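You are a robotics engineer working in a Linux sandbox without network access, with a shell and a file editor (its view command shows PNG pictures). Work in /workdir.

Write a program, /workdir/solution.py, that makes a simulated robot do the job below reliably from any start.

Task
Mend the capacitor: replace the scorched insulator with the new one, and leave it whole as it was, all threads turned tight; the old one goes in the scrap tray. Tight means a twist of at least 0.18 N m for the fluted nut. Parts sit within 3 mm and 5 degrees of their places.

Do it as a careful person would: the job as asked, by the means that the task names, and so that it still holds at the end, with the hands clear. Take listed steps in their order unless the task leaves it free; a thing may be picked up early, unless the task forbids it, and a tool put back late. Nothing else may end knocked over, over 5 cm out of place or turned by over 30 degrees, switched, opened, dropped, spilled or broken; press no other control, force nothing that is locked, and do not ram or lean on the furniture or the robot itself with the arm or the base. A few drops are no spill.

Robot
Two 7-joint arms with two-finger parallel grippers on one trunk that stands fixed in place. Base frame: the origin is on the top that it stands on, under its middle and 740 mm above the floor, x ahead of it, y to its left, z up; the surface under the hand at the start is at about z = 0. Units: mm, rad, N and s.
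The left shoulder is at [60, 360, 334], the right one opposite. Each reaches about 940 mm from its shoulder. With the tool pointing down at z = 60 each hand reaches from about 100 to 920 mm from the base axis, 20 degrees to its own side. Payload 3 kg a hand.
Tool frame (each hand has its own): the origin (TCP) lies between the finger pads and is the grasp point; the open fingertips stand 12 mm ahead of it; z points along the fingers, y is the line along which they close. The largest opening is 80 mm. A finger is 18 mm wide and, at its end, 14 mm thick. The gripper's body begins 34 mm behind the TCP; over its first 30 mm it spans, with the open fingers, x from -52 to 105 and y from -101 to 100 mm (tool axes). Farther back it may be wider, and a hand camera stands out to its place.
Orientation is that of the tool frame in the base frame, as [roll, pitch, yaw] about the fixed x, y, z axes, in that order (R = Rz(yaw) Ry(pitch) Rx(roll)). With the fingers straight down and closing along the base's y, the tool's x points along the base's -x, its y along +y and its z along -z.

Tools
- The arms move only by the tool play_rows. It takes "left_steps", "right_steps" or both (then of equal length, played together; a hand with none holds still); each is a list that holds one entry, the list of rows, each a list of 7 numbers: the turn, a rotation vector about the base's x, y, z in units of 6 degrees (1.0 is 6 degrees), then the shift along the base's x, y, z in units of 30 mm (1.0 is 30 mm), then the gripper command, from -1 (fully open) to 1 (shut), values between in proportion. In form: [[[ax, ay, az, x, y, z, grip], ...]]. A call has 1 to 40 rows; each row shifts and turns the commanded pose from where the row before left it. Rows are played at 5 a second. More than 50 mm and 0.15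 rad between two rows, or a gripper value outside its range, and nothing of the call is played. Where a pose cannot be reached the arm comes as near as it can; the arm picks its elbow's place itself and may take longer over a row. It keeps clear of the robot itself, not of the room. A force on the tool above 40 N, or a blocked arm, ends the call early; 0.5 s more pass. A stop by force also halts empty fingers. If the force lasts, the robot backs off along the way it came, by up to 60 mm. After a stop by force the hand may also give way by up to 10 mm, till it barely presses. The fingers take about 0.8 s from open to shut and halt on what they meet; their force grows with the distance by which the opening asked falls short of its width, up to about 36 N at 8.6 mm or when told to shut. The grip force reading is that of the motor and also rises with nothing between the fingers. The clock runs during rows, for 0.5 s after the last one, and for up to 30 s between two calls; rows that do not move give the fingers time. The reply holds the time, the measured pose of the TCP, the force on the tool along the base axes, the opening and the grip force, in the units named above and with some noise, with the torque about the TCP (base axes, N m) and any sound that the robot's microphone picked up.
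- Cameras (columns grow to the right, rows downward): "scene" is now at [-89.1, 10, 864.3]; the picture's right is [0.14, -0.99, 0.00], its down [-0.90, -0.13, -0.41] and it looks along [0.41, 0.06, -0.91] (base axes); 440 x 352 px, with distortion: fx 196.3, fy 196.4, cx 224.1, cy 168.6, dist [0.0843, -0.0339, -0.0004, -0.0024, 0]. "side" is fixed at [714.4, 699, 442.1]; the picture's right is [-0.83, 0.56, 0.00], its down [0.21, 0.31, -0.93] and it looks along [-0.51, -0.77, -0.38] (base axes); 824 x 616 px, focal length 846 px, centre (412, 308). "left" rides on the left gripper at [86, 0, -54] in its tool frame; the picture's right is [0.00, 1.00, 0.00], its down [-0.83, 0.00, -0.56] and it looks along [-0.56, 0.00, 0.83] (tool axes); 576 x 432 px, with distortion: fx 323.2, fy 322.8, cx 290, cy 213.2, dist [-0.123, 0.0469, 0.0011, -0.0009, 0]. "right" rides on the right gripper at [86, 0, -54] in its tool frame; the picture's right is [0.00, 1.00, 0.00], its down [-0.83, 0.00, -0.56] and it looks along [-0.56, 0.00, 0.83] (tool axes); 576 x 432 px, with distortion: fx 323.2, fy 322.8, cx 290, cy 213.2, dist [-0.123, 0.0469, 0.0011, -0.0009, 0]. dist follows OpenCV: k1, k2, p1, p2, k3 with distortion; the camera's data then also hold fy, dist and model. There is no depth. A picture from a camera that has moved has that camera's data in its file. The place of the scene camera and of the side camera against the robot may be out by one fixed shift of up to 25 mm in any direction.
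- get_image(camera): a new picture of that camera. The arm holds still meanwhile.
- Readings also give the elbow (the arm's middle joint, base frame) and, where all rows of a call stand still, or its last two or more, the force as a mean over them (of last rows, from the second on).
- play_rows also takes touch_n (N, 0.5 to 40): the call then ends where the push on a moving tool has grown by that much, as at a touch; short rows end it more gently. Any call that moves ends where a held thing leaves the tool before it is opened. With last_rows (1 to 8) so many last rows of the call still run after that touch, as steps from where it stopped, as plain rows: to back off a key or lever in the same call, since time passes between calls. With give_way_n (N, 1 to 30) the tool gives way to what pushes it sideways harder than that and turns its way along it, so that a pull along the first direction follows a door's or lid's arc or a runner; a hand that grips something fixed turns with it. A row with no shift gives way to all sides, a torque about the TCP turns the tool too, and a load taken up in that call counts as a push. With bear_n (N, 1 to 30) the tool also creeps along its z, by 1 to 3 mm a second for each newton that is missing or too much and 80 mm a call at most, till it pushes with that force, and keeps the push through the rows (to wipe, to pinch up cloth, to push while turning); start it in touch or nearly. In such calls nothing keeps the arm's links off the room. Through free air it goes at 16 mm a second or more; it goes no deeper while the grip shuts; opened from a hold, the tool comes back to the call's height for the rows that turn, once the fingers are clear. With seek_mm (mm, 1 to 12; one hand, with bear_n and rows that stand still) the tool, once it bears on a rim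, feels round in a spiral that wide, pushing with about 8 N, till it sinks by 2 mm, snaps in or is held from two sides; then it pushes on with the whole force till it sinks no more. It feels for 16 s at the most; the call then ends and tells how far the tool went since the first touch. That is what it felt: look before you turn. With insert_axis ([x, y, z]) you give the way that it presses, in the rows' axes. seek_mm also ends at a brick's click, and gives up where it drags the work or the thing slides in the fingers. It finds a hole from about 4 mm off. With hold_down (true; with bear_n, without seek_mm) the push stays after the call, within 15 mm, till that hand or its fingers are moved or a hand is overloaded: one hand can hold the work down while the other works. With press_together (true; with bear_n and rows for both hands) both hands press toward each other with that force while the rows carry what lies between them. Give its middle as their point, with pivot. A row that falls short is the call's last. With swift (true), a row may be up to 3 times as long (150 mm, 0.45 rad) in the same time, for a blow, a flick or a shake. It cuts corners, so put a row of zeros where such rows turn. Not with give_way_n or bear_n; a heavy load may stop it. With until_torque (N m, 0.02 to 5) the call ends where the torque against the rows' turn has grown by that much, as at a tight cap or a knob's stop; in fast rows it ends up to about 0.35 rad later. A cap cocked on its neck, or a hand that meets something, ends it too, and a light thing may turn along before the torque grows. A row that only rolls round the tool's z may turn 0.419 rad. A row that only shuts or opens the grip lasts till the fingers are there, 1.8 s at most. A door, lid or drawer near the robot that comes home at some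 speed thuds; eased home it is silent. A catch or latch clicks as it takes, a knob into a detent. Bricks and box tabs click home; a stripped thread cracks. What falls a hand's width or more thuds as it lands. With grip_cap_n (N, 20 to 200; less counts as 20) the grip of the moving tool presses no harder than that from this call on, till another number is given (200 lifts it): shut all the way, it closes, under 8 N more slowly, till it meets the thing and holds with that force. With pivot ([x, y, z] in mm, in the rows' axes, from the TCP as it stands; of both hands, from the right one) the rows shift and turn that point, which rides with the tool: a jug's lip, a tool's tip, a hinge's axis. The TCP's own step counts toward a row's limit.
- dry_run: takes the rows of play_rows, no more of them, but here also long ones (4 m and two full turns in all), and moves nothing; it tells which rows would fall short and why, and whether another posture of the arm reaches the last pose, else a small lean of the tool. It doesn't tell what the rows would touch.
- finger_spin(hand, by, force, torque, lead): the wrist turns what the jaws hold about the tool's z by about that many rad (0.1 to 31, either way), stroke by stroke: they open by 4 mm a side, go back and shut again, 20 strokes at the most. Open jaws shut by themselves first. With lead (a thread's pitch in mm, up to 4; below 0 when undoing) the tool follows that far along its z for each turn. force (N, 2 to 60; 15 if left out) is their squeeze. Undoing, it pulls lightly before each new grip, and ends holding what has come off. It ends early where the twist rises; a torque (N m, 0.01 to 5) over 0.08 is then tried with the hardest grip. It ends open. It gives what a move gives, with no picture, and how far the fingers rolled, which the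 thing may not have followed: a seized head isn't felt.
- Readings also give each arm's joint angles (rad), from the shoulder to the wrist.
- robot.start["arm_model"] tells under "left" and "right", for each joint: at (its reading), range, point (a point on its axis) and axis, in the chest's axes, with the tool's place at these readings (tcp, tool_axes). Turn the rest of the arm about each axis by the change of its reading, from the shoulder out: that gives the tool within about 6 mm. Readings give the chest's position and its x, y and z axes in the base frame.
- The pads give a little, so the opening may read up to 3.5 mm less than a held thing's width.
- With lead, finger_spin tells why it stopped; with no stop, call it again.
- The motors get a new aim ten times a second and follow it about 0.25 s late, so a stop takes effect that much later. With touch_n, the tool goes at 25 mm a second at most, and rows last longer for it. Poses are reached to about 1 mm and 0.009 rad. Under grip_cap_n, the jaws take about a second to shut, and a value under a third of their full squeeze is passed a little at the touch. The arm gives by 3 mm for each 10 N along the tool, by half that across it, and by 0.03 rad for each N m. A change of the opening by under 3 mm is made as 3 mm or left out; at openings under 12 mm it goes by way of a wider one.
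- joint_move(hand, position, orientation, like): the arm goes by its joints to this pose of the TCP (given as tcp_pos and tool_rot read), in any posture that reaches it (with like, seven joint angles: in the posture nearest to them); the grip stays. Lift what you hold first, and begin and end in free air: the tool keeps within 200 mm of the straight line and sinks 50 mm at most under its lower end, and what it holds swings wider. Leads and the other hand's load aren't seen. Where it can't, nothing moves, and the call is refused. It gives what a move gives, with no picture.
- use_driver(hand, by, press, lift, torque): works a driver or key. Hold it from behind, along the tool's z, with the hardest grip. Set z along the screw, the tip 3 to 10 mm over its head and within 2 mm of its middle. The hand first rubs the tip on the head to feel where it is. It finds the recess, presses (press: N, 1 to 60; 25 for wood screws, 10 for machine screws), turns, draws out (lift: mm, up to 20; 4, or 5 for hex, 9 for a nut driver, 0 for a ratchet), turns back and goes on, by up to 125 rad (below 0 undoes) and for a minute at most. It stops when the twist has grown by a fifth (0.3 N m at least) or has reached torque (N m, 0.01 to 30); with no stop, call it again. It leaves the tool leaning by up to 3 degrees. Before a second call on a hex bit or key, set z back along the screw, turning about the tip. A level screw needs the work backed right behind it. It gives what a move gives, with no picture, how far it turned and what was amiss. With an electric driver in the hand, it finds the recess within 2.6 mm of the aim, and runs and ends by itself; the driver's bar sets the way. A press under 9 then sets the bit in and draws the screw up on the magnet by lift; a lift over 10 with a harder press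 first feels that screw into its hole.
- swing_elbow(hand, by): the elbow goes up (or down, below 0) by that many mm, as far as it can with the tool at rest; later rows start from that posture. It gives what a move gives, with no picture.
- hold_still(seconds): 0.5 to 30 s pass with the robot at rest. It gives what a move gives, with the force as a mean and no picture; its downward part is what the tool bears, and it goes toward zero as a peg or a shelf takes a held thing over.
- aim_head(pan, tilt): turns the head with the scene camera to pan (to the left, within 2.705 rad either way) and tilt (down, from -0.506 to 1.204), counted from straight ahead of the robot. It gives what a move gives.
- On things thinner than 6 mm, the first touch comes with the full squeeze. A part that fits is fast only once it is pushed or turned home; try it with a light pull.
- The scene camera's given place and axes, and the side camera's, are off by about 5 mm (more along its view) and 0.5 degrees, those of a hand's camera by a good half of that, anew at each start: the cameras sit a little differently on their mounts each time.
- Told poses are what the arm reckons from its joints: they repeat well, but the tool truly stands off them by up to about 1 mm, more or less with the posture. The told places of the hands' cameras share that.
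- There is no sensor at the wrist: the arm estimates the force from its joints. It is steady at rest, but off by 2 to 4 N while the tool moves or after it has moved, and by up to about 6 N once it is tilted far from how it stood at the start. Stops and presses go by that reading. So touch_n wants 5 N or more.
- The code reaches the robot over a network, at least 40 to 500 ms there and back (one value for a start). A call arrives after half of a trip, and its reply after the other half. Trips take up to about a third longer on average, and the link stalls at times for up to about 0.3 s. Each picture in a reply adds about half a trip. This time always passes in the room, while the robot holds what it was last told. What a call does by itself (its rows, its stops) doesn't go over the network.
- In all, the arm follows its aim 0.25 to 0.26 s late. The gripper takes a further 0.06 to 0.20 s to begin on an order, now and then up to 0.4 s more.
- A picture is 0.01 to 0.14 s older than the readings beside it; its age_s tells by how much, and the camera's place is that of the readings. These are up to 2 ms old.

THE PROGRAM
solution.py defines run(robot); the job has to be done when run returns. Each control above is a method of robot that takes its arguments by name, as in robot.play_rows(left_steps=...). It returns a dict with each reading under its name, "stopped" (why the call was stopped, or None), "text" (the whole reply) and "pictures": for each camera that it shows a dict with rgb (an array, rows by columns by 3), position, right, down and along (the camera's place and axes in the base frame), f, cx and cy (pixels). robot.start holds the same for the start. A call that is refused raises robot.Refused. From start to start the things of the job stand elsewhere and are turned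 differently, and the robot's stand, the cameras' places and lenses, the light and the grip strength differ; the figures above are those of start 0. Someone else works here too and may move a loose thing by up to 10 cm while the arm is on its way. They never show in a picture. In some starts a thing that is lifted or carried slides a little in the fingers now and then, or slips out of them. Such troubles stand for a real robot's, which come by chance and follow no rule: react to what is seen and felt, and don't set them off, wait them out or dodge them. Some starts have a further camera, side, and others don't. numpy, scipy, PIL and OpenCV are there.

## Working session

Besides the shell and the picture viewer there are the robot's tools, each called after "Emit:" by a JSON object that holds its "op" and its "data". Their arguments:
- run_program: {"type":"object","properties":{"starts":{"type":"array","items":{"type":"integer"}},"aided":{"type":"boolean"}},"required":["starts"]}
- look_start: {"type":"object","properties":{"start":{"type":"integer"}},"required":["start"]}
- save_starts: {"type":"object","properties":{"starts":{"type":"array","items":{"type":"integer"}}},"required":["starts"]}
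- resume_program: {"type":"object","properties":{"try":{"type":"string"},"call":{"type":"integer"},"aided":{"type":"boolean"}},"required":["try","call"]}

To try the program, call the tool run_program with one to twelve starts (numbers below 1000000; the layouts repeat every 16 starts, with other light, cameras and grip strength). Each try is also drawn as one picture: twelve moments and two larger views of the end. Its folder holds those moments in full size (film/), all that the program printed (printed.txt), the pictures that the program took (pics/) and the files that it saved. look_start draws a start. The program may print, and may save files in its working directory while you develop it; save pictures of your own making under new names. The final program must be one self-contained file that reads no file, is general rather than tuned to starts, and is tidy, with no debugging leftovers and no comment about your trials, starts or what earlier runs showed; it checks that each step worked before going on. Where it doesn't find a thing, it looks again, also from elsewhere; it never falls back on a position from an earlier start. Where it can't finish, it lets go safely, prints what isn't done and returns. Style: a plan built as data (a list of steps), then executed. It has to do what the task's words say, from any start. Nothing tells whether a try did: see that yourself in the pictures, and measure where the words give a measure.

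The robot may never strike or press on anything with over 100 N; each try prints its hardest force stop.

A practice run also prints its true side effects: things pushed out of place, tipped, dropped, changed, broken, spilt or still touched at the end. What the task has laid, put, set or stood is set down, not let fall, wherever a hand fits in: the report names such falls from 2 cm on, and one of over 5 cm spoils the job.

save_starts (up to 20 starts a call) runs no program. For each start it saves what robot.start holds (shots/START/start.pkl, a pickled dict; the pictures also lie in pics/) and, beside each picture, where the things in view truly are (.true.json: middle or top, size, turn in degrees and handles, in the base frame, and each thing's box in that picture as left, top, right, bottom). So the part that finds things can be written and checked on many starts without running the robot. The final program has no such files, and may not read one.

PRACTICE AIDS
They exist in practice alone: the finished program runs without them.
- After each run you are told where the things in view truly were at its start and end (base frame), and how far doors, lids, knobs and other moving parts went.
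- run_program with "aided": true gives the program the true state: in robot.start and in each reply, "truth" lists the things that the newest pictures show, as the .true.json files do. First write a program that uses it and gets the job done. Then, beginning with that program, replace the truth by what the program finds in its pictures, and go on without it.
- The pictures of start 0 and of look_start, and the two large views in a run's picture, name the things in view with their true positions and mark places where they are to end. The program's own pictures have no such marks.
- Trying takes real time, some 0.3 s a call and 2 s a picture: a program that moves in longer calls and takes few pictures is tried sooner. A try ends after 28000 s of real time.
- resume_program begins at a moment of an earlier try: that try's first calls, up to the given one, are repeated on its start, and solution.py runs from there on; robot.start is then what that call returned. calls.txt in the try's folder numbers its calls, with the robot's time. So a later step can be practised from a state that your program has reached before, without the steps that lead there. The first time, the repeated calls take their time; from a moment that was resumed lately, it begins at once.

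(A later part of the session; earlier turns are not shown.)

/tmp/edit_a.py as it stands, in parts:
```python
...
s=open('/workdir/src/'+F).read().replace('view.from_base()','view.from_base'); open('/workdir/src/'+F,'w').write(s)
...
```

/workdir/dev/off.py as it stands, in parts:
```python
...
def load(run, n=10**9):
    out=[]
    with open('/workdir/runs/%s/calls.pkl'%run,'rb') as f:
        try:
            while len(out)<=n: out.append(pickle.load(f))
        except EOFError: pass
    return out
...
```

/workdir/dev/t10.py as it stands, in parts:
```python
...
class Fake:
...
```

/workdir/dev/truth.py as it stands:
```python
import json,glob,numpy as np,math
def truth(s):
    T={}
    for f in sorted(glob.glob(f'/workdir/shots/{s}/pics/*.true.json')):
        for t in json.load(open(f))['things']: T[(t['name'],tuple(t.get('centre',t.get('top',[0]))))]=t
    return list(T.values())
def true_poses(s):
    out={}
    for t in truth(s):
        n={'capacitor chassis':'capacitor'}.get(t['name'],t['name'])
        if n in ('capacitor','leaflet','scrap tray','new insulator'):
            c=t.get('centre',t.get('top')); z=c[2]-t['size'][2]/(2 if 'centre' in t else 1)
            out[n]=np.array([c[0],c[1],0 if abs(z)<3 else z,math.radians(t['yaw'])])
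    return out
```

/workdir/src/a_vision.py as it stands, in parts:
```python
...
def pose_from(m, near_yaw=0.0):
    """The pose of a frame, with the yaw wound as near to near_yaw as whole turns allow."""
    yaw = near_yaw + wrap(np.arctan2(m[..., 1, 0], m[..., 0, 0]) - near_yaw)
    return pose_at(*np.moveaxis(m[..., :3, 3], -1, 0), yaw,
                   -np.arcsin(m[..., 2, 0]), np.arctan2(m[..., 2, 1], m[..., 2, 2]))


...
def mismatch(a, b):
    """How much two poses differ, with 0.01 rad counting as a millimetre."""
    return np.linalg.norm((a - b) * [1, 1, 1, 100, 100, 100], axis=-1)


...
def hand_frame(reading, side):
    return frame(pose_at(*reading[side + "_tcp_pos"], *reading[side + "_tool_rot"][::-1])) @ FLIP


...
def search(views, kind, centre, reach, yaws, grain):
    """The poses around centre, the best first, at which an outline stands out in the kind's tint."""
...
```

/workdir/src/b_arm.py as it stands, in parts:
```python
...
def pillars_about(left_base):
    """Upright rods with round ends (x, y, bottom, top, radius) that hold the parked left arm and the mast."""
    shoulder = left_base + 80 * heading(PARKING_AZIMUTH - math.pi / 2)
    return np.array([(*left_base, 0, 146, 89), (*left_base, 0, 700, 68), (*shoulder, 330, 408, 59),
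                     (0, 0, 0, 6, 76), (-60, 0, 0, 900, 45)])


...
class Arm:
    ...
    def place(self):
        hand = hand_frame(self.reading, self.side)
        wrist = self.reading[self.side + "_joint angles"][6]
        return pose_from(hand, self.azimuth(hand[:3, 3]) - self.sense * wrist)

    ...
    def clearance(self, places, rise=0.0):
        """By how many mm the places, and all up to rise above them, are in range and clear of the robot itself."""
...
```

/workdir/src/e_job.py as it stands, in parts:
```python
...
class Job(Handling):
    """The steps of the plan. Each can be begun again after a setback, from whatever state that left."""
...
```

```bash
cd /workdir; for s in 11 10; do echo "== $s"; grep -vE "recognise|PIC" runs/024_start$s/log.txt | sed -E 's/row [0-9, ]+\(/(/' | sed -n '12,36p' | cut -c1-330; done
```

```text
== 11
  19   25.7 ===== calibrate capacitor real 39 cpu 6
  19   25.7 calibrate(capacitor)
  20   25.7  choose(arr(4000, 6),arr(4000,),look from) -> [245.6 229.7 260.0 1.900] cheapest 6
  22   34.4  travel([245.6 229.7 260.0 1.900]) -> None at [245.4 229.4 259.7 1.900] q [1.43, 0.28, -0.18, 1.89, 0.06, 0.97, -0.67]
  24   34.4  choose(arr(4000, 6),arr(4000,),look from) -> [268.4 271.4 180.0 3.400] cheapest 2
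  26   39.1  travel([268.4 271.4 180.0 3.400]) -> None at [267.9 271.4 179.3 3.397 0.002 0.002] q [1.21, 0.52, 0.05, 1.74, -0.04, 0.88, -2.12]
  28   39.1  dry: right hand would fall short: (row 27: the arm would meet the other arm; short by 5.0 mm and 0.0 rad; another posture of the arm reaches the last pose)
  29   39.1  dry: right hand would fall short: (row 9: the arm would meet the other arm; short by 1.0 mm and 0.07 rad; another posture of the arm reaches the last pose)
  30   39.1  dry: right hand would fall short: (row 9: the arm would meet the other arm; short by 1.0 mm and 0.07 rad; another posture of the arm reaches the last pose)
  31   39.1  dry: right hand would fall short: (row 27: the arm would meet the other arm; short by 5.0 mm and 0.0 rad; another posture of the arm reaches the last pose)
  32   39.1  dry: right hand would fall short: (row 8: the arm would meet the other arm; short by 1.0 mm and 0.07 rad; another posture of the arm reaches the last pose)
  33   39.1  choose(arr(4000, 6),arr(4000,),look from) -> [236.3 270.8 150.0 4.507] cheapest 43
  35   43.4  NOTE ['right hand out of reach, approached as far as the arm can: (row 4: the arm would meet the other arm; short by 3.0 mm and 0.07 rad)']
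  36   44.8  SETBACK the right arm was stopped: out of reach
  36   44.8 recover()
  36   44.8 calibrate(capacitor)
  37   44.8  choose(arr(4000, 6),arr(4000,),look from) -> [268.6 276.7 260.0 3.456] cheapest 28
  39   47.5  travel([268.6 276.7 260.0 3.456]) -> None at [268.5 276.6 259.8 3.457 -0.000 -0.004] q [1.15, 0.44, 0.12, 1.66, -0.06, 1.04, -2.17]
  41   47.5  dry: right hand would fall short: (row 14: the arm would meet the other arm; short by 4.0 mm and 0.07 rad; no clear posture reaches the last pose from here; it 
  42   47.5  dry: right hand would fall short: (row 4: the arm would meet the other arm; short by 2.0 mm and 0.052 rad; no clear posture reaches the last pose from here; it does with the tool
  43   47.5  dry: right hand would fall short: (row 4: the arm would meet the other arm; short by 1.0 mm and 0.052 rad; no clear posture reaches the last pose from here; it does with the tool
  44   47.5  dry: right hand would fall short: (row 14: the arm would meet the other arm; short by 4.0 mm and 0.07 rad; no clear posture reaches the last pose from here; it 
  45   47.5  dry: right hand would fall short: (row 18: the arm would meet the other arm; short by 3.0 mm and 0.175 rad; no clear posture reaches the last pose from here; it doe
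  46   47.5  dry: right hand would fall short: (row 10: the arm would meet the other arm; short by 3.0 mm and 0.279 rad; no clear posture reaches
  47   47.5  dry: right hand would fall short: (row 9: the arm would meet the other arm; short by 1.0 mm and 0.087 rad; no clear posture reach
== 10
  19   24.7 ===== calibrate capacitor real 34 cpu 7
  19   24.7 calibrate(capacitor)
  20   24.7  choose(arr(4000, 6),arr(4000,),look from) -> [239.6 187.6 260.0 1.900] cheapest 4
  22   33.0  travel([239.6 187.6 260.0 1.900]) -> None at [239.4 187.5 259.8 1.896 0.004 0.004] q [1.31, 0.16, -0.05, 2.05, 0.01, 0.93, -0.65]
  24   33.0  choose(arr(4000, 6),arr(4000,),look from) -> [262.4 227.6 180.0 3.400] cheapest 2
  26   37.3  travel([262.4 227.6 180.0 3.400]) -> None at [261.8 227.3 179.3 3.400 0.002 0.002] q [1.2, 0.4, 0.04, 1.94, -0.03, 0.81, -2.14]
  28   37.3  choose(arr(4000, 6),arr(4000,),look from) -> [233.7 259.7 150.0 4.507] cheapest 30
  30   41.7  travel([233.7 259.7 150.0 4.507]) -> None at [233.8 259.1 148.8 4.505 -0.000 -0.001] q [1.09, 0.52, 0.23, 1.85, -0.16, 0.79, -3.11]
  32   41.7  dry: right hand would fall short: (row 7: the arm would meet the other arm; short by 3.0 mm and 0.14 rad; no clear posture reaches 
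  33   41.7  dry: right hand would fall short: (row 15: the arm would meet the other arm; short by 3.0 mm and 0.314 rad; no clear posture reaches the last pose from 
  34   41.7  dry: right hand would fall short: (row 7: the arm would meet the other arm; short by 5.0 mm and 0.0 rad; no clear posture r
  35   41.7  dry: right hand would fall short: (row 23: the arm would meet the other arm; short by 7.0 mm and 0.297 rad; no clear posture reaches the last pose from here; it does with the tool turn
  36   41.7  dry: right hand would fall short: (row 7: the arm would meet the other arm; short by 1.0 mm and 0.052 rad; another posture of the a
  37   41.7  dry: right hand would fall short: (row 16: the arm would meet the other arm; short by 2.0 mm and 0.157 rad; another posture of the arm reaches the last pose)
  38   41.7  dry: right hand would fall short: (row 8: the arm would meet the other arm; short by 6.0 mm and 0.0 rad; another posture of th
  39   41.7  dry: right hand would fall short: (row 24: the arm would meet the other arm; short by 4.0 mm and 0.157 rad; another posture of the arm reaches the last pose)
  40   41.7  dry: right hand would fall short: (row 7: the arm would meet the other arm; short by 2.0 mm and 0.087 rad; no clear posture reaches
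  41   41.7  dry: right hand would fall short: (row 15: the arm would meet the other arm; short by 2.0 mm and 0.157 rad; no clear posture reaches the last pose from 
  42   41.7  dry: right hand would fall short: (row 8: the arm would meet the other arm; short by 5.0 mm and 0.0 rad; no clear posture reac
  43   41.7  dry: right hand would fall short: (row 23: the arm would meet the other arm; short by 5.0 mm and 0.227 rad; no clear posture reaches the last pose from here; it does with the tool turn
  44   41.7  dry: right hand would fall short: (row 21: the arm would meet the other arm; short by 2.0 mm and 0.122 rad; no clear posture reaches the last pose from here; it does with the t
  45   41.7  dry: right hand would fall short: (row 14: the arm would meet the other arm; short by 3.0 mm and 0.332 rad; no clear posture reaches the last pose f
  46   41.7  dry: right hand would fall short: (row 14: the arm would meet the other arm; short by 2.0 mm and 0.175 rad; no clear posture reaches the last pose f
  47   41.7  dry: right hand would fall short: (row 21: the arm would meet the other arm; short by 2.0 mm and 0.122 rad; no clear posture reaches the last pose from here; it does with the t
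  48   41.7  dry: right hand would fall short: (row 7: the arm would meet the other arm; short by 1.0 mm and 0.087 rad; another posture of the a
```

```bash
cd /workdir; cat > dev/t14.py <<'EOF'
"""Collects the dry runs' verdicts and sets the model's clearance beside them."""
exec(open('/workdir/dev/t10.py').read().split("if __name__")[0])
def verdicts(run):
    calls=load(run); job=Job(Fake(calls[0])); arm=job.arm; out=[]
    for n,(name,k,r) in enumerate(calls[1:],1):
        if isinstance(r,str): continue
        if name=='dry_run':
            H=hand_frame(arm.reading,'right'); yaw=arm.place[3]; ps=[]
            for row in np.array(k['right_steps'][0]):
                H[:3,:3]=Rotation.from_rotvec(row[:3]*6,degrees=True).as_matrix()@H[:3,:3]; H[:3,3]+=row[3:6]*30
                ps.append(pose_from(H,yaw)); yaw=ps[-1][3]
            m=re.search(r'\(row (\d+): ([^;]*);',r['text'])
            out.append((run,n,np.array(ps),int(m.group(1))-1 if m else len(ps),m.group(2) if m else '',arm.reading['right_joint angles'],arm.reading['left_joint angles']))
        elif 'right_tcp_pos' in r: arm.reading=r
    return job,out
if __name__=='__main__':
    ALL=[]
    for p in sorted(glob.glob('/workdir/runs/02[34]*/calls.pkl')):
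        run=p.split('/')[-2]; job,out=verdicts(run); ALL+=out; seen=[]
        print(run,'left',np.round(out[-1][6],2),len(out))
        for _,n,ps,i,why,q,ql in out:
            if i<len(ps) and all(mismatch(ps[i],s)>45 for s in seen) and len(seen)<5:
                seen.append(ps[i]); print('   ',n,i,ps[i][:4],why[:32],'model %.0f'%job.arm.clearance(ps[i]),'q3 %.2f'%q[2])
    pickle.dump(ALL,open('/workdir/dev/verdicts.pkl','wb'))
EOF
python3 dev/t14.py; cat dev/kin.py | head -60
```

```text
023_start6 left [-1.3  -0.15 -0.56  2.04 -0.08  1.23  0.06] 106
    32 7 [234.97 264.46 162.5    3.67] the arm would meet the other arm model 16 q3 0.29
    34 14 [220.34 239.55 176.74   0.88] the arm would meet the other arm model 14 q3 0.29
    35 22 [215.59 205.41 206.23   0.67] the arm would meet the other arm model 30 q3 0.29
    38 7 [236.55 264.01 162.5    4.5 ] the arm would meet the other arm model 19 q3 0.29
023_start8 left [-0.89 -0.22 -0.94  2.03 -0.18  1.25  0.14] 99
024_start0 left [-0.87 -0.23 -0.96  2.04 -0.2   1.24  0.15] 107
024_start10 left [-1.09 -0.18 -0.77  2.04 -0.12  1.24  0.1 ] 162
    32 6 [225.93 251.26 158.97   3.81] the arm would meet the other arm model 18 q3 0.23
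    33 14 [213.64 238.53 175.24   0.88] the arm would meet the other arm model 9 q3 0.23
    34 6 [225.93 251.26 158.97   4.5 ] the arm would meet the other arm model 20 q3 0.23
    35 22 [208.01 197.59 204.73   0.68] the arm would meet the other arm model 33 q3 0.23
    59 13 [253.06 236.75 193.88   4.54] the arm would meet the other arm model 51 q3 0.23
024_start11 left [-1.17 -0.16 -0.69  2.03 -0.11  1.24  0.09] 156
    28 26 [273.03 285.14 179.3    4.31] the arm would meet the other arm model 17 q3 0.05
    29 8 [261.06 270.32 179.3    3.83] the arm would meet the other arm model 15 q3 0.05
    41 13 [277.33 260.55 243.7    3.81] the arm would meet the other arm model 13 q3 0.12
    45 17 [270.48 253.2  230.14   1.32] the arm would meet the other arm model 29 q3 0.12
    47 8 [258.45 270.86 247.94   1.75] the arm would meet the other arm model 37 q3 0.12
024_start12 left [-1.09 -0.17 -0.76  2.03 -0.13  1.24  0.1 ] 122
    32 5 [250.84 235.71 192.82   3.56] the arm would meet the other arm model 26 q3 0.08
    68 5 [247.2  224.11 253.12   3.41] the arm would meet the other arm model 26 q3 0.02
    106 33 [224.53 244.58 180.     4.38] the arm would meet the other arm model 19 q3 0.04
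024_start13 left [-0.99 -0.19 -0.85  2.04 -0.16  1.24  0.12] 68
    331 29 [212.71 206.58 176.29   4.39] the arm would meet the other arm model 42 q3 0.37
024_start14 left [-1.06 -0.18 -0.79  2.04 -0.14  1.24  0.11] 132
    34 25 [256.03 270.41 174.21   1.17] the arm would meet the other arm model 21 q3 0.68
    221 14 [217.48 247.62 122.09   2.99] the arm would meet the other arm model 41 q3 0.92
    222 14 [217.48 247.62 122.08   2.11] the arm would meet the other arm model 42 q3 0.92
    676 11 [255.77 248.28 223.34   0.57] the arm would meet the other arm model 8 q3 0.23
024_start15 left [-1.07 -0.18 -0.78  2.03 -0.13  1.24  0.1 ] 50
    25 15 [145.25 180.81 221.53   2.52] the arm would meet the other arm model 54 q3 0.11
    28 26 [167.94 183.38 179.5    3.2 ] the arm would meet the other arm model 34 q3 0.11
    74 16 [173.26 172.1  233.53   2.85] the arm would meet the other arm model 52 q3 0.17
024_start2 left [-0.94 -0.2  -0.9   2.03 -0.17  1.24  0.12] 99
024_start3 left [-0.95 -0.21 -0.89  2.04 -0.17  1.24  0.13] 109
024_start4 left [-1.   -0.2  -0.84  2.04 -0.15  1.24  0.11] 98
    354 18 [150.66 155.09 237.59   3.35] the arm would meet the other arm model 40 q3 0.14
    355 33 [148.26 188.16 220.3    4.24] the arm would meet the other arm model 30 q3 0.14
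    356 21 [150.17 163.02 240.64   2.89] the arm would meet the other arm model 51 q3 0.14
024_start5 left [-0.92 -0.21 -0.92  2.03 -0.18  1.24  0.14] 93
024_start7 left [-1.04 -0.18 -0.8   2.03 -0.14  1.24  0.11] 108
    685 17 [191.59 171.17 217.77   4.02] the arm would meet the other arm model 48 q3 0.22
import numpy as np, pickle
from scipy.spatial.transform import Rotation as Rot
def rotm(v): 
    import cv2
    return cv2.Rodrigues(np.asarray(v,float))[0]
def rotv(R): return Rot.from_matrix(R).as_rotvec()
def down(yaw,tilt=0.0):
    return rotm([0,0,yaw])@np.diag([-1.,1,-1])@rotm([0,tilt,0])
class Kin:
    def __init__(s,m,chest):
        s.q0=np.array(m['at']); s.lim=np.array(m['range']); s.pt=np.array(m['point'])+chest
        s.ax=np.array(m['axis']); s.ax/=np.linalg.norm(s.ax,axis=1)[:,None]
        s.tcp=np.array(m['tcp'])+chest; s.R0=np.array(m['tool_axes']).T
    def fk(s,q):
        R=np.eye(3); t=np.zeros(3); P=[];A=[]
        for i in range(7):
            P.append(R@s.pt[i]+t); A.append(R@s.ax[i])
            E=rotm(s.ax[i]*(q[i]-s.q0[i])); t=t+R@(s.pt[i]-E@s.pt[i]); R=R@E
        p=R@s.tcp+t; P=np.array(P);A=np.array(A)
        return p,R@s.R0,np.vstack([np.cross(A,p-P).T/1000,A.T]),P
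    def track(s,q,p1,R1,n=30,W=None):
        q=np.array(q,float); p0,R0,_,_=s.fk(q); w=rotv(R1@R0.T)
        for k in range(1,n+1):
            for it in range(2):
                p,R,J,_=s.fk(q)
                e=np.r_[(p0+(p1-p0)*k/n-p)/1000,rotv(rotm(w*k/n)@R0@R.T)]
                q=q+np.linalg.pinv(J)@e
        return q
    def ik(s,p1,R1,q,free):
        q=np.array(q,float)
        for it in range(60):
            p,R,J,_=s.fk(q); e=np.r_[(p1-p)/1000,rotv(R1@R.T)]
            if np.abs(e).max()<1e-4: return q
            J=J[:,free]; d=J.T@np.linalg.solve(J@J.T+1e-5*np.eye(6),e); q[free]+=d*min(1,0.4/np.abs(d).max())
        return None
```

```bash
cd /workdir; grep JOINT runs/023_start8/log.txt | sed -E "s/'position[^]]*\], //; s/'orientation[^]]*\]//; s/([0-9]\.[0-9]{2})[0-9]+/\1/g" | cut -c1-200 | head -4; cat > dev/t15.py <<'EOF'
exec(open('/workdir/dev/t10.py').read().split("if __name__")[0])
ALL=pickle.load(open('/workdir/dev/verdicts.pkl','rb'))
job=Job(Fake(pickle.load(open('/workdir/shots/0/start.pkl','rb')))); arm=job.arm
bad=[];good=[]
for run,n,ps,i,why,q,ql in ALL:
    globals()['PARKING_AZIMUTH']=-ql[0]; arm.pillars=pillars_about(job.idle_arm.shoulder[:2])
    c=arm.clearance(ps)
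    if i<len(ps): bad.append((round(float(c[i])),run,n,np.round(ps[i][:4],1).tolist(),why[-12:]))
    good.append(c[:i].min(initial=99))
b=np.array([x[0] for x in bad]); print(len(b),np.percentile(b,[0,10,50,90,99,100])); print(np.percentile(good,[0,1,5,20]))
for x in sorted(bad)[-6:]: print(x)
EOF
python3 dev/t15.py; cat dev/e30.py | head -40; ls runs/020_start0 runs/021_start0
```

```text
   7   20.9  JOINT_MOVE {'hand': 'right', 'like': [1.09, -0.06, 0.0, 1.95, 0.0, 1.24, 1.69], } [] [309.2, 122.3, 399.9] 79.9 [1.03, -0.05, 0.05, 1.95, 0.0, 1.24, 1.69]
  36   69.3  JOINT_MOVE {'hand': 'right', 'like': [1.15, 0.02, 0.0, 2.49, 0.0, 0.62, 0.75], } [] [248.3, 71.6, 180.4] 79.9 [1.66, 0.02, -0.50, 2.48, 0.01, 0.62, 0.74]
 129  250.8   JOINT_MOVE {'hand': 'right', 'like': [1.19, 0.23, 0.0, 2.74, 0.0, 0.24, 0.39], } [] [199.9, -8.0, 59.6] 24.0 [1.15, 0.18, 0.02, 2.76, -0.03, 0.19, 0.41]
 219  428.1  JOINT_MOVE {'hand': 'right', 'like': [1.10, 0.15, 0.0, 2.39, 0.0, 0.63, -0.84], } [] [281.6, 85.3, 168.0] 38.6 [1.04, 0.11, 0.06, 2.40, -0.00, 0.62, -0.84]
445 [-27.   -13.    -2.     4.     9.12  16.  ]
[-51.41 -32.44 -10.69   1.2 ]
(8, '024_start12', 57, [250.6, 235.0, 200.5, 3.4], 'he other arm')
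(10, '024_start13', 331, [212.7, 206.6, 176.3, 4.4], 'he other arm')
(10, '024_start13', 332, [212.7, 206.6, 176.3, 4.4], 'he other arm')
(16, '024_start11', 97, [267.7, 284.1, 180.0, 3.7], 'he other arm')
(16, '024_start11', 98, [267.7, 284.1, 180.0, 3.7], 'he other arm')
(16, '024_start11', 99, [267.7, 284.1, 180.0, 3.7], 'he other arm')
import pickle
def run(robot):
    job=Job(robot); job.get_ready(); R,L=job.right,job.left
    for pan,tilt in ((1.5,0.6),(2.4,0.6),(-1.4,0.7)):
        robot.aim_head(pan=pan,tilt=tilt); p=robot.get_image(camera='scene')['pictures']['scene']
        cv2.imwrite('scene%.1f.png'%pan,p['rgb'][...,::-1])
    robot.aim_head(pan=0.14,tilt=1.145)
    job.travel(np.array([380,30,380,1.0])); R.follow(np.array([380,30,300,1.0])); 
    out=[]
    def probe(tag,centre,phi,r0,step,z,yaw,pitch):
        pts=[np.array([*(centre+(r0-step*k)*heading(phi)),z,yaw,pitch]) for k in range(32)]
        a=np.array([*R.goal,0]); mid=np.array([*(pts[0][:2]*0.5+0.5*np.array([380,30])),z,yaw,pitch])
        way=[*np.linspace(a,mid,6)[1:],*np.linspace(mid,pts[0],3)[1:-1],*pts]
        t=robot.dry_run(**R.rows([frame(*p) for p in way]))['text']
        m=re.search(r"fall short: row (\d+).*?\(row \d+: (.*?); short by ([\d.]+) mm and ([\d.]+)",t)
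        k=int(m.group(1))-1 if m else None
        out.append((tag,phi,z,yaw,pitch,None if k is None else k-6,way[-1 if k is None else k],m and m.group(2),m and float(m.group(3)),t))
    def around_left(tag,zs,yaws):
        for phi in (-1.7,-1.3,-0.9,-0.5,-0.1):
            for z in zs:
                for yaw in yaws: probe(tag,L.base,phi,300,6,z,yaw,0)
    around_left('left1',(15,85,130,180,260,400),np.arange(8)*math.pi/4-1.6)
    for phi in (-0.5,0,0.5,1.0,1.4):
        for z in (15,100,260):
            for yaw in np.arange(8)*math.pi/4-1.6: probe('mast',np.zeros(2),phi,230,6,z,yaw,0)
    for phi in (0.0,0.6,1.2):
        for z in (15,60,130,260):
            for rel in (-1.57,0,1.57,2.6):
                for pitch in (-0.25,0,0.25,0.5): probe('own',R.base,phi,370,7,z,phi+rel,pitch)
    pickle.dump(out,open('probe.pkl','wb'))
    print(L.reading['left_joint angles'])
    for tag,az,r,z in (('left2',1.9,560,200),('left3',1.3,640,330)):
        L.reading=R.reading; L.take_bearings(); g=np.array([*L.base+r*heading(az),z,az]); L.follow(*L.curve(L.goal,g)); 
        print(tag,L.reading['left_joint angles'])
        around_left(tag,(85,180,260),np.arange(4)*math.pi/2-1.6+math.pi/4)
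        pickle.dump(out,open('probe.pkl','wb'))
runs/020_start0:
calls.txt
film
film.png
pics
printed.txt
probe.pkl
scene-1.4.png
scene1.5.png
scene2.4.png
solution.py

runs/021_start0:
calls.txt
film
film.png
pics
printed.txt
solution.py
```

```bash
cd /workdir; python3 -c "
import cv2,numpy as np
cv2.imwrite('pics/tmp.png',np.hstack([cv2.imread('runs/020_start0/scene%s.png'%s) for s in ('2.4','1.5','-1.4')]))"; cat runs/020_start0/printed.txt | cut -c1-200; cat dev/e31.py | head -20; cat runs/021_start0/printed.txt | cut -c1-250 | head
```

```text
[-1.85, -0.126, -0.047, 2.039, -0.005, 1.227, 0.005]
left2 [-1.801, 0.208, -0.099, 2.168, 0.031, 0.766, -0.019]
Traceback (most recent call last):
  File "solution.py", line 1679, in run
    L.reading=R.reading; L.take_bearings(); g=np.array([*L.base+r*heading(az),z,az]); L.follow(*L.curve(L.goal,g));
                                                                                      ~~~~~~~~^^^^^^^^^^^^^^^^^^^^
  File "solution.py", line 714, in follow
    raise Setback(f"the {self.side} arm fell short of its goal")
<run_path>.Setback: the left arm fell short of its goal
def run(robot):
    job=Job(robot); job.get_ready(); R=job.right
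    def at(az,r,z,rel): return np.array([*(R.base+r*heading(az)),z,az+rel])
    def go(*a,pace=20):
        p=at(*a); R.trim=np.zeros(4); t=R.reading['clock']
        k=R.rows_in_reach(paced([R.goal,p],30,0.14))
        try: R.play(paced([R.goal,p],pace,0.14)+[p]*2)
        except Setback as e: print(e)
        m=hand_frame(R.reading,'right')
        print(a,'dry',k,'e',np.round(R.place-p,2).tolist(),'tilt %.3f'%math.acos(min(m[2,2],1)),'q',np.round(R.reading['right_joint angles'],2).tolist(),'elbow',R.reading['right_elbow'],'F',R.reading['right_ft_force'],'%.1fs'%(R.reading['clock']-t))
    R.follow(*R.curve(R.goal,at(-0.2,380,380,0)))
    for rel in (0,1.57):
        go(-0.2,380,130,rel)
        for r in (300,285,270,262): go(-0.2,r,130,rel)
        for z in (70,29,15): go(-0.2,262,z,rel,pace=5)
        for r in (245,230,215): go(-0.2,r,15,rel,pace=5)
        go(-0.2,245,15,rel,pace=5); go(-0.2,245,60,rel,pace=5); go(-0.2,275,130,rel); go(-0.2,380,130,rel); go(-0.2,500,200,rel); go(0.3,500,380,rel); go(-0.2,380,380,rel)
(-0.2, 380, 130, 0) dry 9 e [0.37, 0.09, 0.3, -0.0] tilt 0.003 q [0.04, -0.07, -0.24, 2.79, -0.04, 0.42, 0.03] elbow [119.0, -378.0, 654.9] F [-0.5, 0.6, -0.3] 4.3s
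(-0.2, 300, 130, 0) dry 3 e [0.48, 0.4, 0.2, -0.0] tilt 0.002 q [0.06, -0.3, -0.33, 3.03, -0.24, 0.4, 0.16] elbow [42.8, -388.0, 658.8] F [0.2, 0.1, 0.0] 2.7s
(-0.2, 285, 130, 0) dry 1 e [0.38, 0.12, -0.1, -0.0] tilt 0.002 q [0.51, -0.48, -0.97, 3.03, -0.82, 0.55, 0.53] elbow [3.9, -469.8, 636.0] F [2.3, 0.3, 0.2] 2.2s
(-0.2, 270, 130, 0) dry 0 e [8.28, -0.96, 0.4, -0.0] tilt 0.002 q [0.6, -0.58, -1.11, 3.03, -0.97, 0.64, 0.63] elbow [-16.9, -501.8, 618.0] F [2.0, 0.3, 0.0] 1.5s
(-0.2, 262, 130, 0) dry 0 e [16.12, -2.65, 0.3, -0.0] tilt 0.003 q [0.6, -0.58, -1.11, 3.03, -0.97, 0.64, 0.63] elbow [-16.9, -501.8, 618.0] F [2.0, 0.3, 0.0] 1.5s
(-0.2, 262, 70, 0) dry 0 e [16.12, -2.65, 55.5, -0.0] tilt 0.003 q [0.61, -0.55, -1.13, 3.03, -0.98, 0.61, 0.64] elbow [-8.9, -499.1, 621.1] F [1.0, 0.0, 0.0] 1.7s
(-0.2, 262, 29, 0) dry 0 e [16.12, -2.65, 96.6, -0.0] tilt 0.003 q [0.61, -0.56, -1.12, 3.03, -0.98, 0.61, 0.64] elbow [-8.9, -499.1, 621.1] F [0.9, 0.1, 0.0] 1.5s
(-0.2, 262, 15, 0) dry 0 e [16.12, -2.65, 110.6, -0.0] tilt 0.003 q [0.61, -0.56, -1.12, 3.03, -0.98, 0.61, 0.64] elbow [-8.9, -499.1, 621.1] F [0.9, 0.0, 0.1] 1.5s
(-0.2, 245, 15, 0) dry 0 e [32.78, -6.03, 110.6, -0.0] tilt 0.003 q [0.61, -0.56, -1.12, 3.03, -0.98, 0.61, 0.64] elbow [-8.9, -499.1, 621.1] F [0.8, -0.1, 0.0] 1.4s
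(-0.2, 230, 15, 0) dry 0 e [47.48, -9.01, 110.6, -0.0] tilt 0.003 q [0.61, -0.55, -1.12, 3.03, -0.98, 0.61, 0.64] elbow [-8.9, -499.1, 621.1] F [0.8, -0.1, 0.1] 1.5s
```

View /workdir/pics/tmp.png

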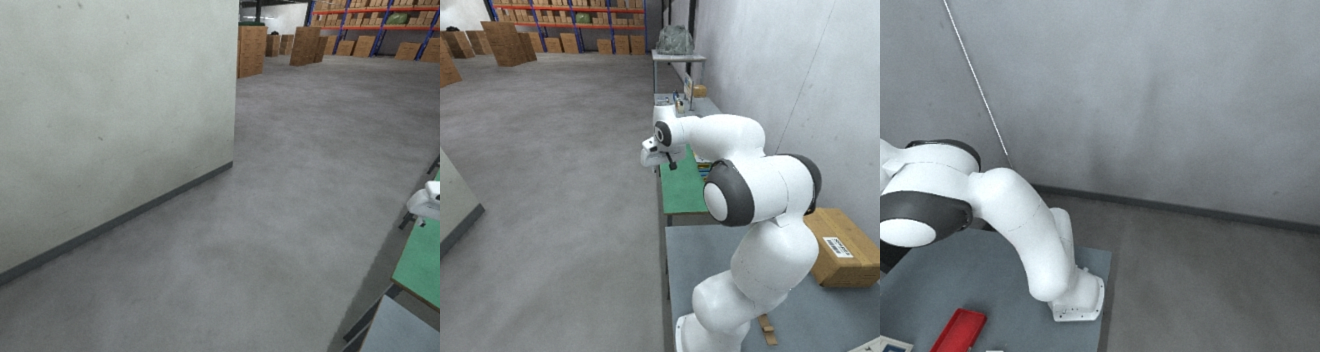

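```bash
cd /workdir; for s in 4 5 0; do echo "== $s"; grep -n -B9 -A1 "slipped" runs/024_start$s/log.txt | grep -vE "PIC|choose" | sed -E 's/row [0-9, ]+\(/(/; s/^[0-9]+.//' | cut -c1-250; done
```

```text
== 4
 341  491.2  lift_off(terminal plate)
 341  491.2   take_up(terminal plate) -> None hold [0.1 -0.0 -13.0 0.000 0.001 0.000] w 39.2 f 41.3
 342  493.2   feel(37.90,pace=4,force=12) -> False at [127.7 148.4 37.5 1.833 -0.001 -0.001] F [-0.5, 0.4, -4.2]
 343  493.2  check_hold(view) -> True 0.81[0.1 -0.0 -12.7 -0.000 0.004 0.000] hold [0.1 -0.0 -12.7 -0.000 0.004 0.000] TRUE d=[-0.3  1.5] dz=1 dyaw=-0 tilt=0
 343  493.2 lower_onto_studs(terminal plate)
 343  493.2  sight_past_load(capacitor)
 346  495.2   PLAY_ROWS {} ["right joints allow a turn about the tool's z of: [2.967, -4.014]", 'stopped in (right hand): the held thing left the tool; the commanded pose is now the measured one'] [127.9, 148.1, 71.3] 11.0 [1.356, 0.382, 0.073, 2.346
 347  496.6   SETBACK the terminal plate slipped out of the fingers
 347  496.6 recover()
== 5
 251  364.6 lift_off(terminal plate)
 251  364.6  take_up(terminal plate) -> None hold [-0.2 -0.0 -12.4 0.000] w 39.2 f 36.5
 252  367.8  feel(114.95,pace=4,force=12) -> False at [190.5 122.6 114.7 1.598 -0.000 -0.001] F [0.4, -0.9, -2.3]
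 253  367.8 check_hold(view) -> True 0.98[0.4 0.3 -12.4 0.000 0.001 0.000] hold [0.4 0.3 -12.4 0.000 0.001 0.000] TRUE d=[ 0.2 -0. ] dz=0 dyaw=-0 tilt=0
 253  367.8 lay_aside(terminal plate)
 254  367.8  set_down([356.3 -116.4 12.4 1.474 -0.001 0.000])
 257  372.8   PLAY_ROWS {} ["right joints allow a turn about the tool's z of: [3.665, -3.665]", 'stopped in (right hand): the held thing left the tool; the commanded pose is now the measured one'] [356.1, -116.5, 57.8] 16.8 [0.6, 0.202, 0.072, 2.756,
 258  374.2   SETBACK the terminal plate slipped out of the fingers
 258  374.2 recover()
--
 373  512.6  lift_off(terminal plate)
 373  512.6   take_up(terminal plate) -> None hold [-0.3 -0.0 -12.5 0.000 0.004 0.000] w 39.2 f 37.7
 374  514.6   feel(37.90,pace=4,force=12) -> False at [355.4 -116.1 37.0 1.479 -0.004 -0.002] F [0.2, -0.9, -0.5]
 375  514.6  check_hold(view) -> True 0.96[-0.4 0.3 -12.5 -0.000 0.005 0.000] hold [-0.4 0.3 -12.5 -0.000 0.005 0.000] TRUE d=[0.1 0.6] dz=-1 dyaw=-0 tilt=0
 375  514.6 lower_onto_studs(terminal plate)
 375  514.6  sight_past_load(capacitor)
 379  518.5   PLAY_ROWS {} ["right joints allow a turn about the tool's z of: [2.618, -3.142]", 'stopped in (right hand): the held thing left the tool; the commanded pose is now the measured one'] [293.7, 34.7, 132.5] 0.0 [0.979, 0.112, 0.054, 2.538,
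 380  519.8   SETBACK the terminal plate slipped out of the fingers
 380  519.8 recover()
== 0
 344  606.4  lift_off(terminal plate)
 344  606.4   take_up(terminal plate) -> None hold [0.4 -0.0 -12.8 0.000 -0.003 -0.000] w 39.2 f 36.1
 345  608.8   feel(37.90,pace=4,force=12) -> False at [152.2 87.8 38.0 3.331 0.002 0.004] F [1.3, 0.5, -1.7]
 346  608.8  check_hold(view) -> True 0.91[0.1 -0.7 -12.3 0.003 -0.005 0.000] hold [0.1 -0.7 -12.3 0.003 -0.005 0.000] TRUE d=[0.  0.4] dz=1 dyaw=1 tilt=0
 346  608.8 lower_onto_studs(terminal plate)
 346  608.8  sight_past_load(capacitor)
 349  612.0   PLAY_ROWS {} ["right joints allow a turn about the tool's z of: [4.538, -2.443]", 'stopped in (right hand): the held thing left the tool; the commanded pose is now the measured one'] [151.4, 86.9, 72.3] 25.6 [1.004, 0.295, 0.319, 2.525,
 350  613.5   SETBACK the terminal plate slipped out of the fingers
 350  613.5 recover()
```

```bash
cd /workdir; grep -n "Grip(" dev/v4/a_vision.py dev/v3/a_vision.py | cut -c1-200; grep -h "take_up(terminal" runs/019_start4/log.txt runs/019_start1/log.txt runs/016_start0/log.txt runs/018_start4/log.txt| cut -c1-150; grep -h "check_hold" runs/024_start0/log.txt runs/024_start4/log.txt runs/024_start5/log.txt | sed -E 's/-> True [0-9.]+\[[^]]*\]//' | cut -c1-150
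```

```text
dev/v4/a_vision.py:469:               oblong_border(220, 110, 2, 12), (-2.5, 0, 2.5), (-0.36, 0.28), Grip(14, 85, 30))
dev/v4/a_vision.py:471:                     (1, 1, 1), (-0.04, 0.01), Grip(54, 11.7, 78, 60, spare=5))
dev/v4/a_vision.py:474:                      round_border(7, 8, 37), (1, 1, -2), (0.2, -0.75), Grip(40, 12.7, 58, 40), grain=4)
dev/v4/a_vision.py:476:              oblong_border(132, 28, 0, 10), (2.5, -1, -2), (0.24, -0.12), Grip(28, 13.2, 46, 45))
dev/v4/a_vision.py:478:           (-0.7, -0.7, -0.7), (-0.05, 0.04), Grip(24.5, 14, 38), grain=4, period=0)
dev/v3/a_vision.py:460:               oblong_border(220, 110, 2, 12), (-2.5, 0, 2.5), Grip(14, 85, 30))
dev/v3/a_vision.py:462:                     Grip(54, 11.7, 78, 60))
dev/v3/a_vision.py:465:                      round_border(7, 8, 37), (1, 1, -2), Grip(40, 12.7, 58, 40), grain=4)
dev/v3/a_vision.py:467:              oblong_border(132, 28, 0, 10), (2.5, -1, -2), Grip(28, 13.2, 46, 45))
dev/v3/a_vision.py:469:           (-0.7, -0.7, -0.7), Grip(24.5, 14, 38), grain=4, period=0)
 232  414.2  take_up(terminal plate) -> None hold [0.1 0.0 -13.0 0.000 0.000 0.000] w 39.3 f 44.1
 311  540.0   take_up(terminal plate) -> None hold [-0.2 0.0 -12.9 0.000 0.000 0.000] w 39.3 f 44.2
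 240  460.1  take_up(terminal plate) -> None hold [-0.2 0.0 -12.2 0.000 0.000 0.000] w 39.2 f 35.1
 322  617.0   take_up(terminal plate) -> None hold [-0.2 0.0 -11.6 0.000 0.000 0.000] w 39.2 f 36.4
 231  386.6  take_up(terminal plate) -> None hold [-0.3 0.0 -12.6 0.000 0.000 0.000] w 39.2 f 41.1
 311  507.8   take_up(terminal plate) -> None hold [-0.5 0.0 -12.6 0.000 0.000 0.000] w 39.2 f 40.6
 122  216.6 check_hold(view)  hold [1.3 -0.7 -13.9 0.000 -0.003 0.000] TRUE d=[0.3 0.3] dz=1 dyaw=0 tilt=0
 200  361.5 check_hold(view)  hold [0.5 -0.7 -13.9 0.000 -0.003 0.000] TRUE d=[0.2 0.8] dz=0 dyaw=0 tilt=0
 225  401.9 check_hold(view)  hold [0.0 -0.7 -14.3 0.004 -0.004 0.000] TRUE d=[ 0.4 -0.1] dz=1 dyaw=1 tilt=0
 252  448.9 check_hold(view)  hold [0.5 -0.6 -12.2 0.008 -0.002 0.000] TRUE d=[ 1.1 -0.3] dz=1 dyaw=1 tilt=0
 279  494.3  check_hold(view)  hold [-0.4 -0.7 -6.2 0.002 -0.005 0.000] TRUE d=[ 1.  -0.3] dz=-0 dyaw=1 tilt=0
 312  542.6  check_hold(view)  hold [0.3 -0.7 -6.2 -3.137 0.004 0.000] TRUE d=[ 0.9 -0.3] dz=0 dyaw=1 tilt=0
 321  552.3  check_hold(view)  hold [0.3 -0.7 -6.3 -3.136 0.003 0.000] TRUE d=[ 0.7 -0.1] dz=-0 dyaw=0 tilt=0
 346  608.8  check_hold(view)  hold [0.1 -0.7 -12.3 0.003 -0.005 0.000] TRUE d=[0.  0.4] dz=1 dyaw=1 tilt=0
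 390  680.3  check_hold(view)  hold [-0.3 -0.7 -12.2 0.009 -0.004 0.000] TRUE d=[-0.3  0.3] dz=1 dyaw=0 tilt=0
 399  690.5  check_hold(view)  hold [-0.2 -0.7 -12.6 0.008 -0.003 0.000] TRUE d=[ 0.8 -0.2] dz=-0 dyaw=1 tilt=0
 421  727.8  check_hold(view)  hold [-0.3 -0.7 -13.5 0.010 -0.004 0.000] TRUE d=[0.4 0.5] dz=-0 dyaw=1 tilt=0
 430  739.4  check_hold(view)  hold [-0.3 -0.7 -13.6 0.011 -0.005 0.000] TRUE d=[0.5 0. ] dz=0 dyaw=1 tilt=0
 452  774.2  check_hold(view)  hold [-0.4 -0.7 -12.9 0.000 -0.001 0.000] TRUE d=[0.  0.3] dz=1 dyaw=0 tilt=0
 461  784.1  check_hold(view)  hold [-0.4 -0.7 -12.9 0.000 -0.002 0.000] TRUE d=[0.8 0.6] dz=0 dyaw=0 tilt=0
 563  984.9  check_hold(view)  hold [-0.2 -0.7 -13.0 0.000 0.004 0.000] TRUE d=[-0.1  0.5] dz=1 dyaw=0 tilt=0
 572  995.9  check_hold(view)  hold [-0.2 -0.7 -13.0 0.000 0.004 0.000] TRUE d=[0.3 0.5] dz=1 dyaw=0 tilt=0
 122  182.9 check_hold(view)  hold [0.1 -0.0 -14.0 0.000 -0.006 0.000] TRUE d=[-0.2  0.4] dz=-0 dyaw=0 tilt=0
 199  309.1 check_hold(view)  hold [-0.4 -0.1 -14.0 0.000 -0.001 0.000] TRUE d=[0.1 1. ] dz=1 dyaw=0 tilt=0
 223  342.9 check_hold(view)  hold [0.7 -0.1 -13.5 0.001 -0.004 0.000] TRUE d=[-0.3  1.2] dz=0 dyaw=-0 tilt=0
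 249  378.0 check_hold(view)  hold [-0.2 -0.1 -12.6 -0.005 0.006 0.000] TRUE d=[-0.1  1.1] dz=1 dyaw=-0 tilt=0
 276  414.1  check_hold(view)  hold [0.9 -0.0 -6.9 0.003] TRUE d=[-0.8  0.3] dz=-0 dyaw=-0 tilt=0
 311  454.8  check_hold(view)  hold [-0.6 -0.0 -6.3 -3.143 0.006 0.000] TRUE d=[0. 1.] dz=-1 dyaw=-0 tilt=0
 321  463.9  check_hold(view)  hold [-0.7 -0.0 -6.4 -3.143 0.005 0.000] TRUE d=[0.2 0.6] dz=0 dyaw=-0 tilt=0
 343  493.2  check_hold(view)  hold [0.1 -0.0 -12.7 -0.000 0.004 0.000] TRUE d=[-0.3  1.5] dz=1 dyaw=-0 tilt=0
 123  173.6 check_hold(view)  hold [-0.6 0.3 -14.1 0.000 -0.002 0.000] TRUE d=[0.1 0. ] dz=0 dyaw=0 tilt=0
 201  295.6 check_hold(view)  hold [-0.1 0.3 -14.0 0.000 -0.002 0.000] TRUE d=[0.2 0.5] dz=1 dyaw=0 tilt=0
 228  331.1 check_hold(view)  hold [0.4 0.3 -14.5 -0.000 -0.003 0.000] TRUE d=[-0.3  0.5] dz=-0 dyaw=-1 tilt=0
 253  367.8 check_hold(view)  hold [0.4 0.3 -12.4 0.000 0.001 0.000] TRUE d=[ 0.2 -0. ] dz=0 dyaw=-0 tilt=0
 286  411.4 check_hold(view)  hold [-0.2 0.3 -12.7 -0.001 -0.002 0.000] TRUE d=[-0.9 -0.1] dz=-0 dyaw=0 tilt=0
 311  442.6  check_hold(view)  hold [0.9 0.3 -6.8 0.005 -0.003 0.000] TRUE d=[-0.9  0.1] dz=0 dyaw=-1 tilt=0
 344  479.3  check_hold(view)  hold [0.3 0.4 -6.6 -3.141 0.002 0.000] TRUE d=[-0.1  0.6] dz=-1 dyaw=-0 tilt=0
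 353  486.1  check_hold(view)  hold [0.3 0.4 -6.6 -3.141 0.002 0.000] TRUE d=[-0.8  0.1] dz=-0 dyaw=-0 tilt=0
 375  514.6  check_hold(view)  hold [-0.4 0.3 -12.5 -0.000 0.005 0.000] TRUE d=[0.1 0.6] dz=-1 dyaw=-0 tilt=0grep: runs/019_start4/log.txt: No such file or directory
```

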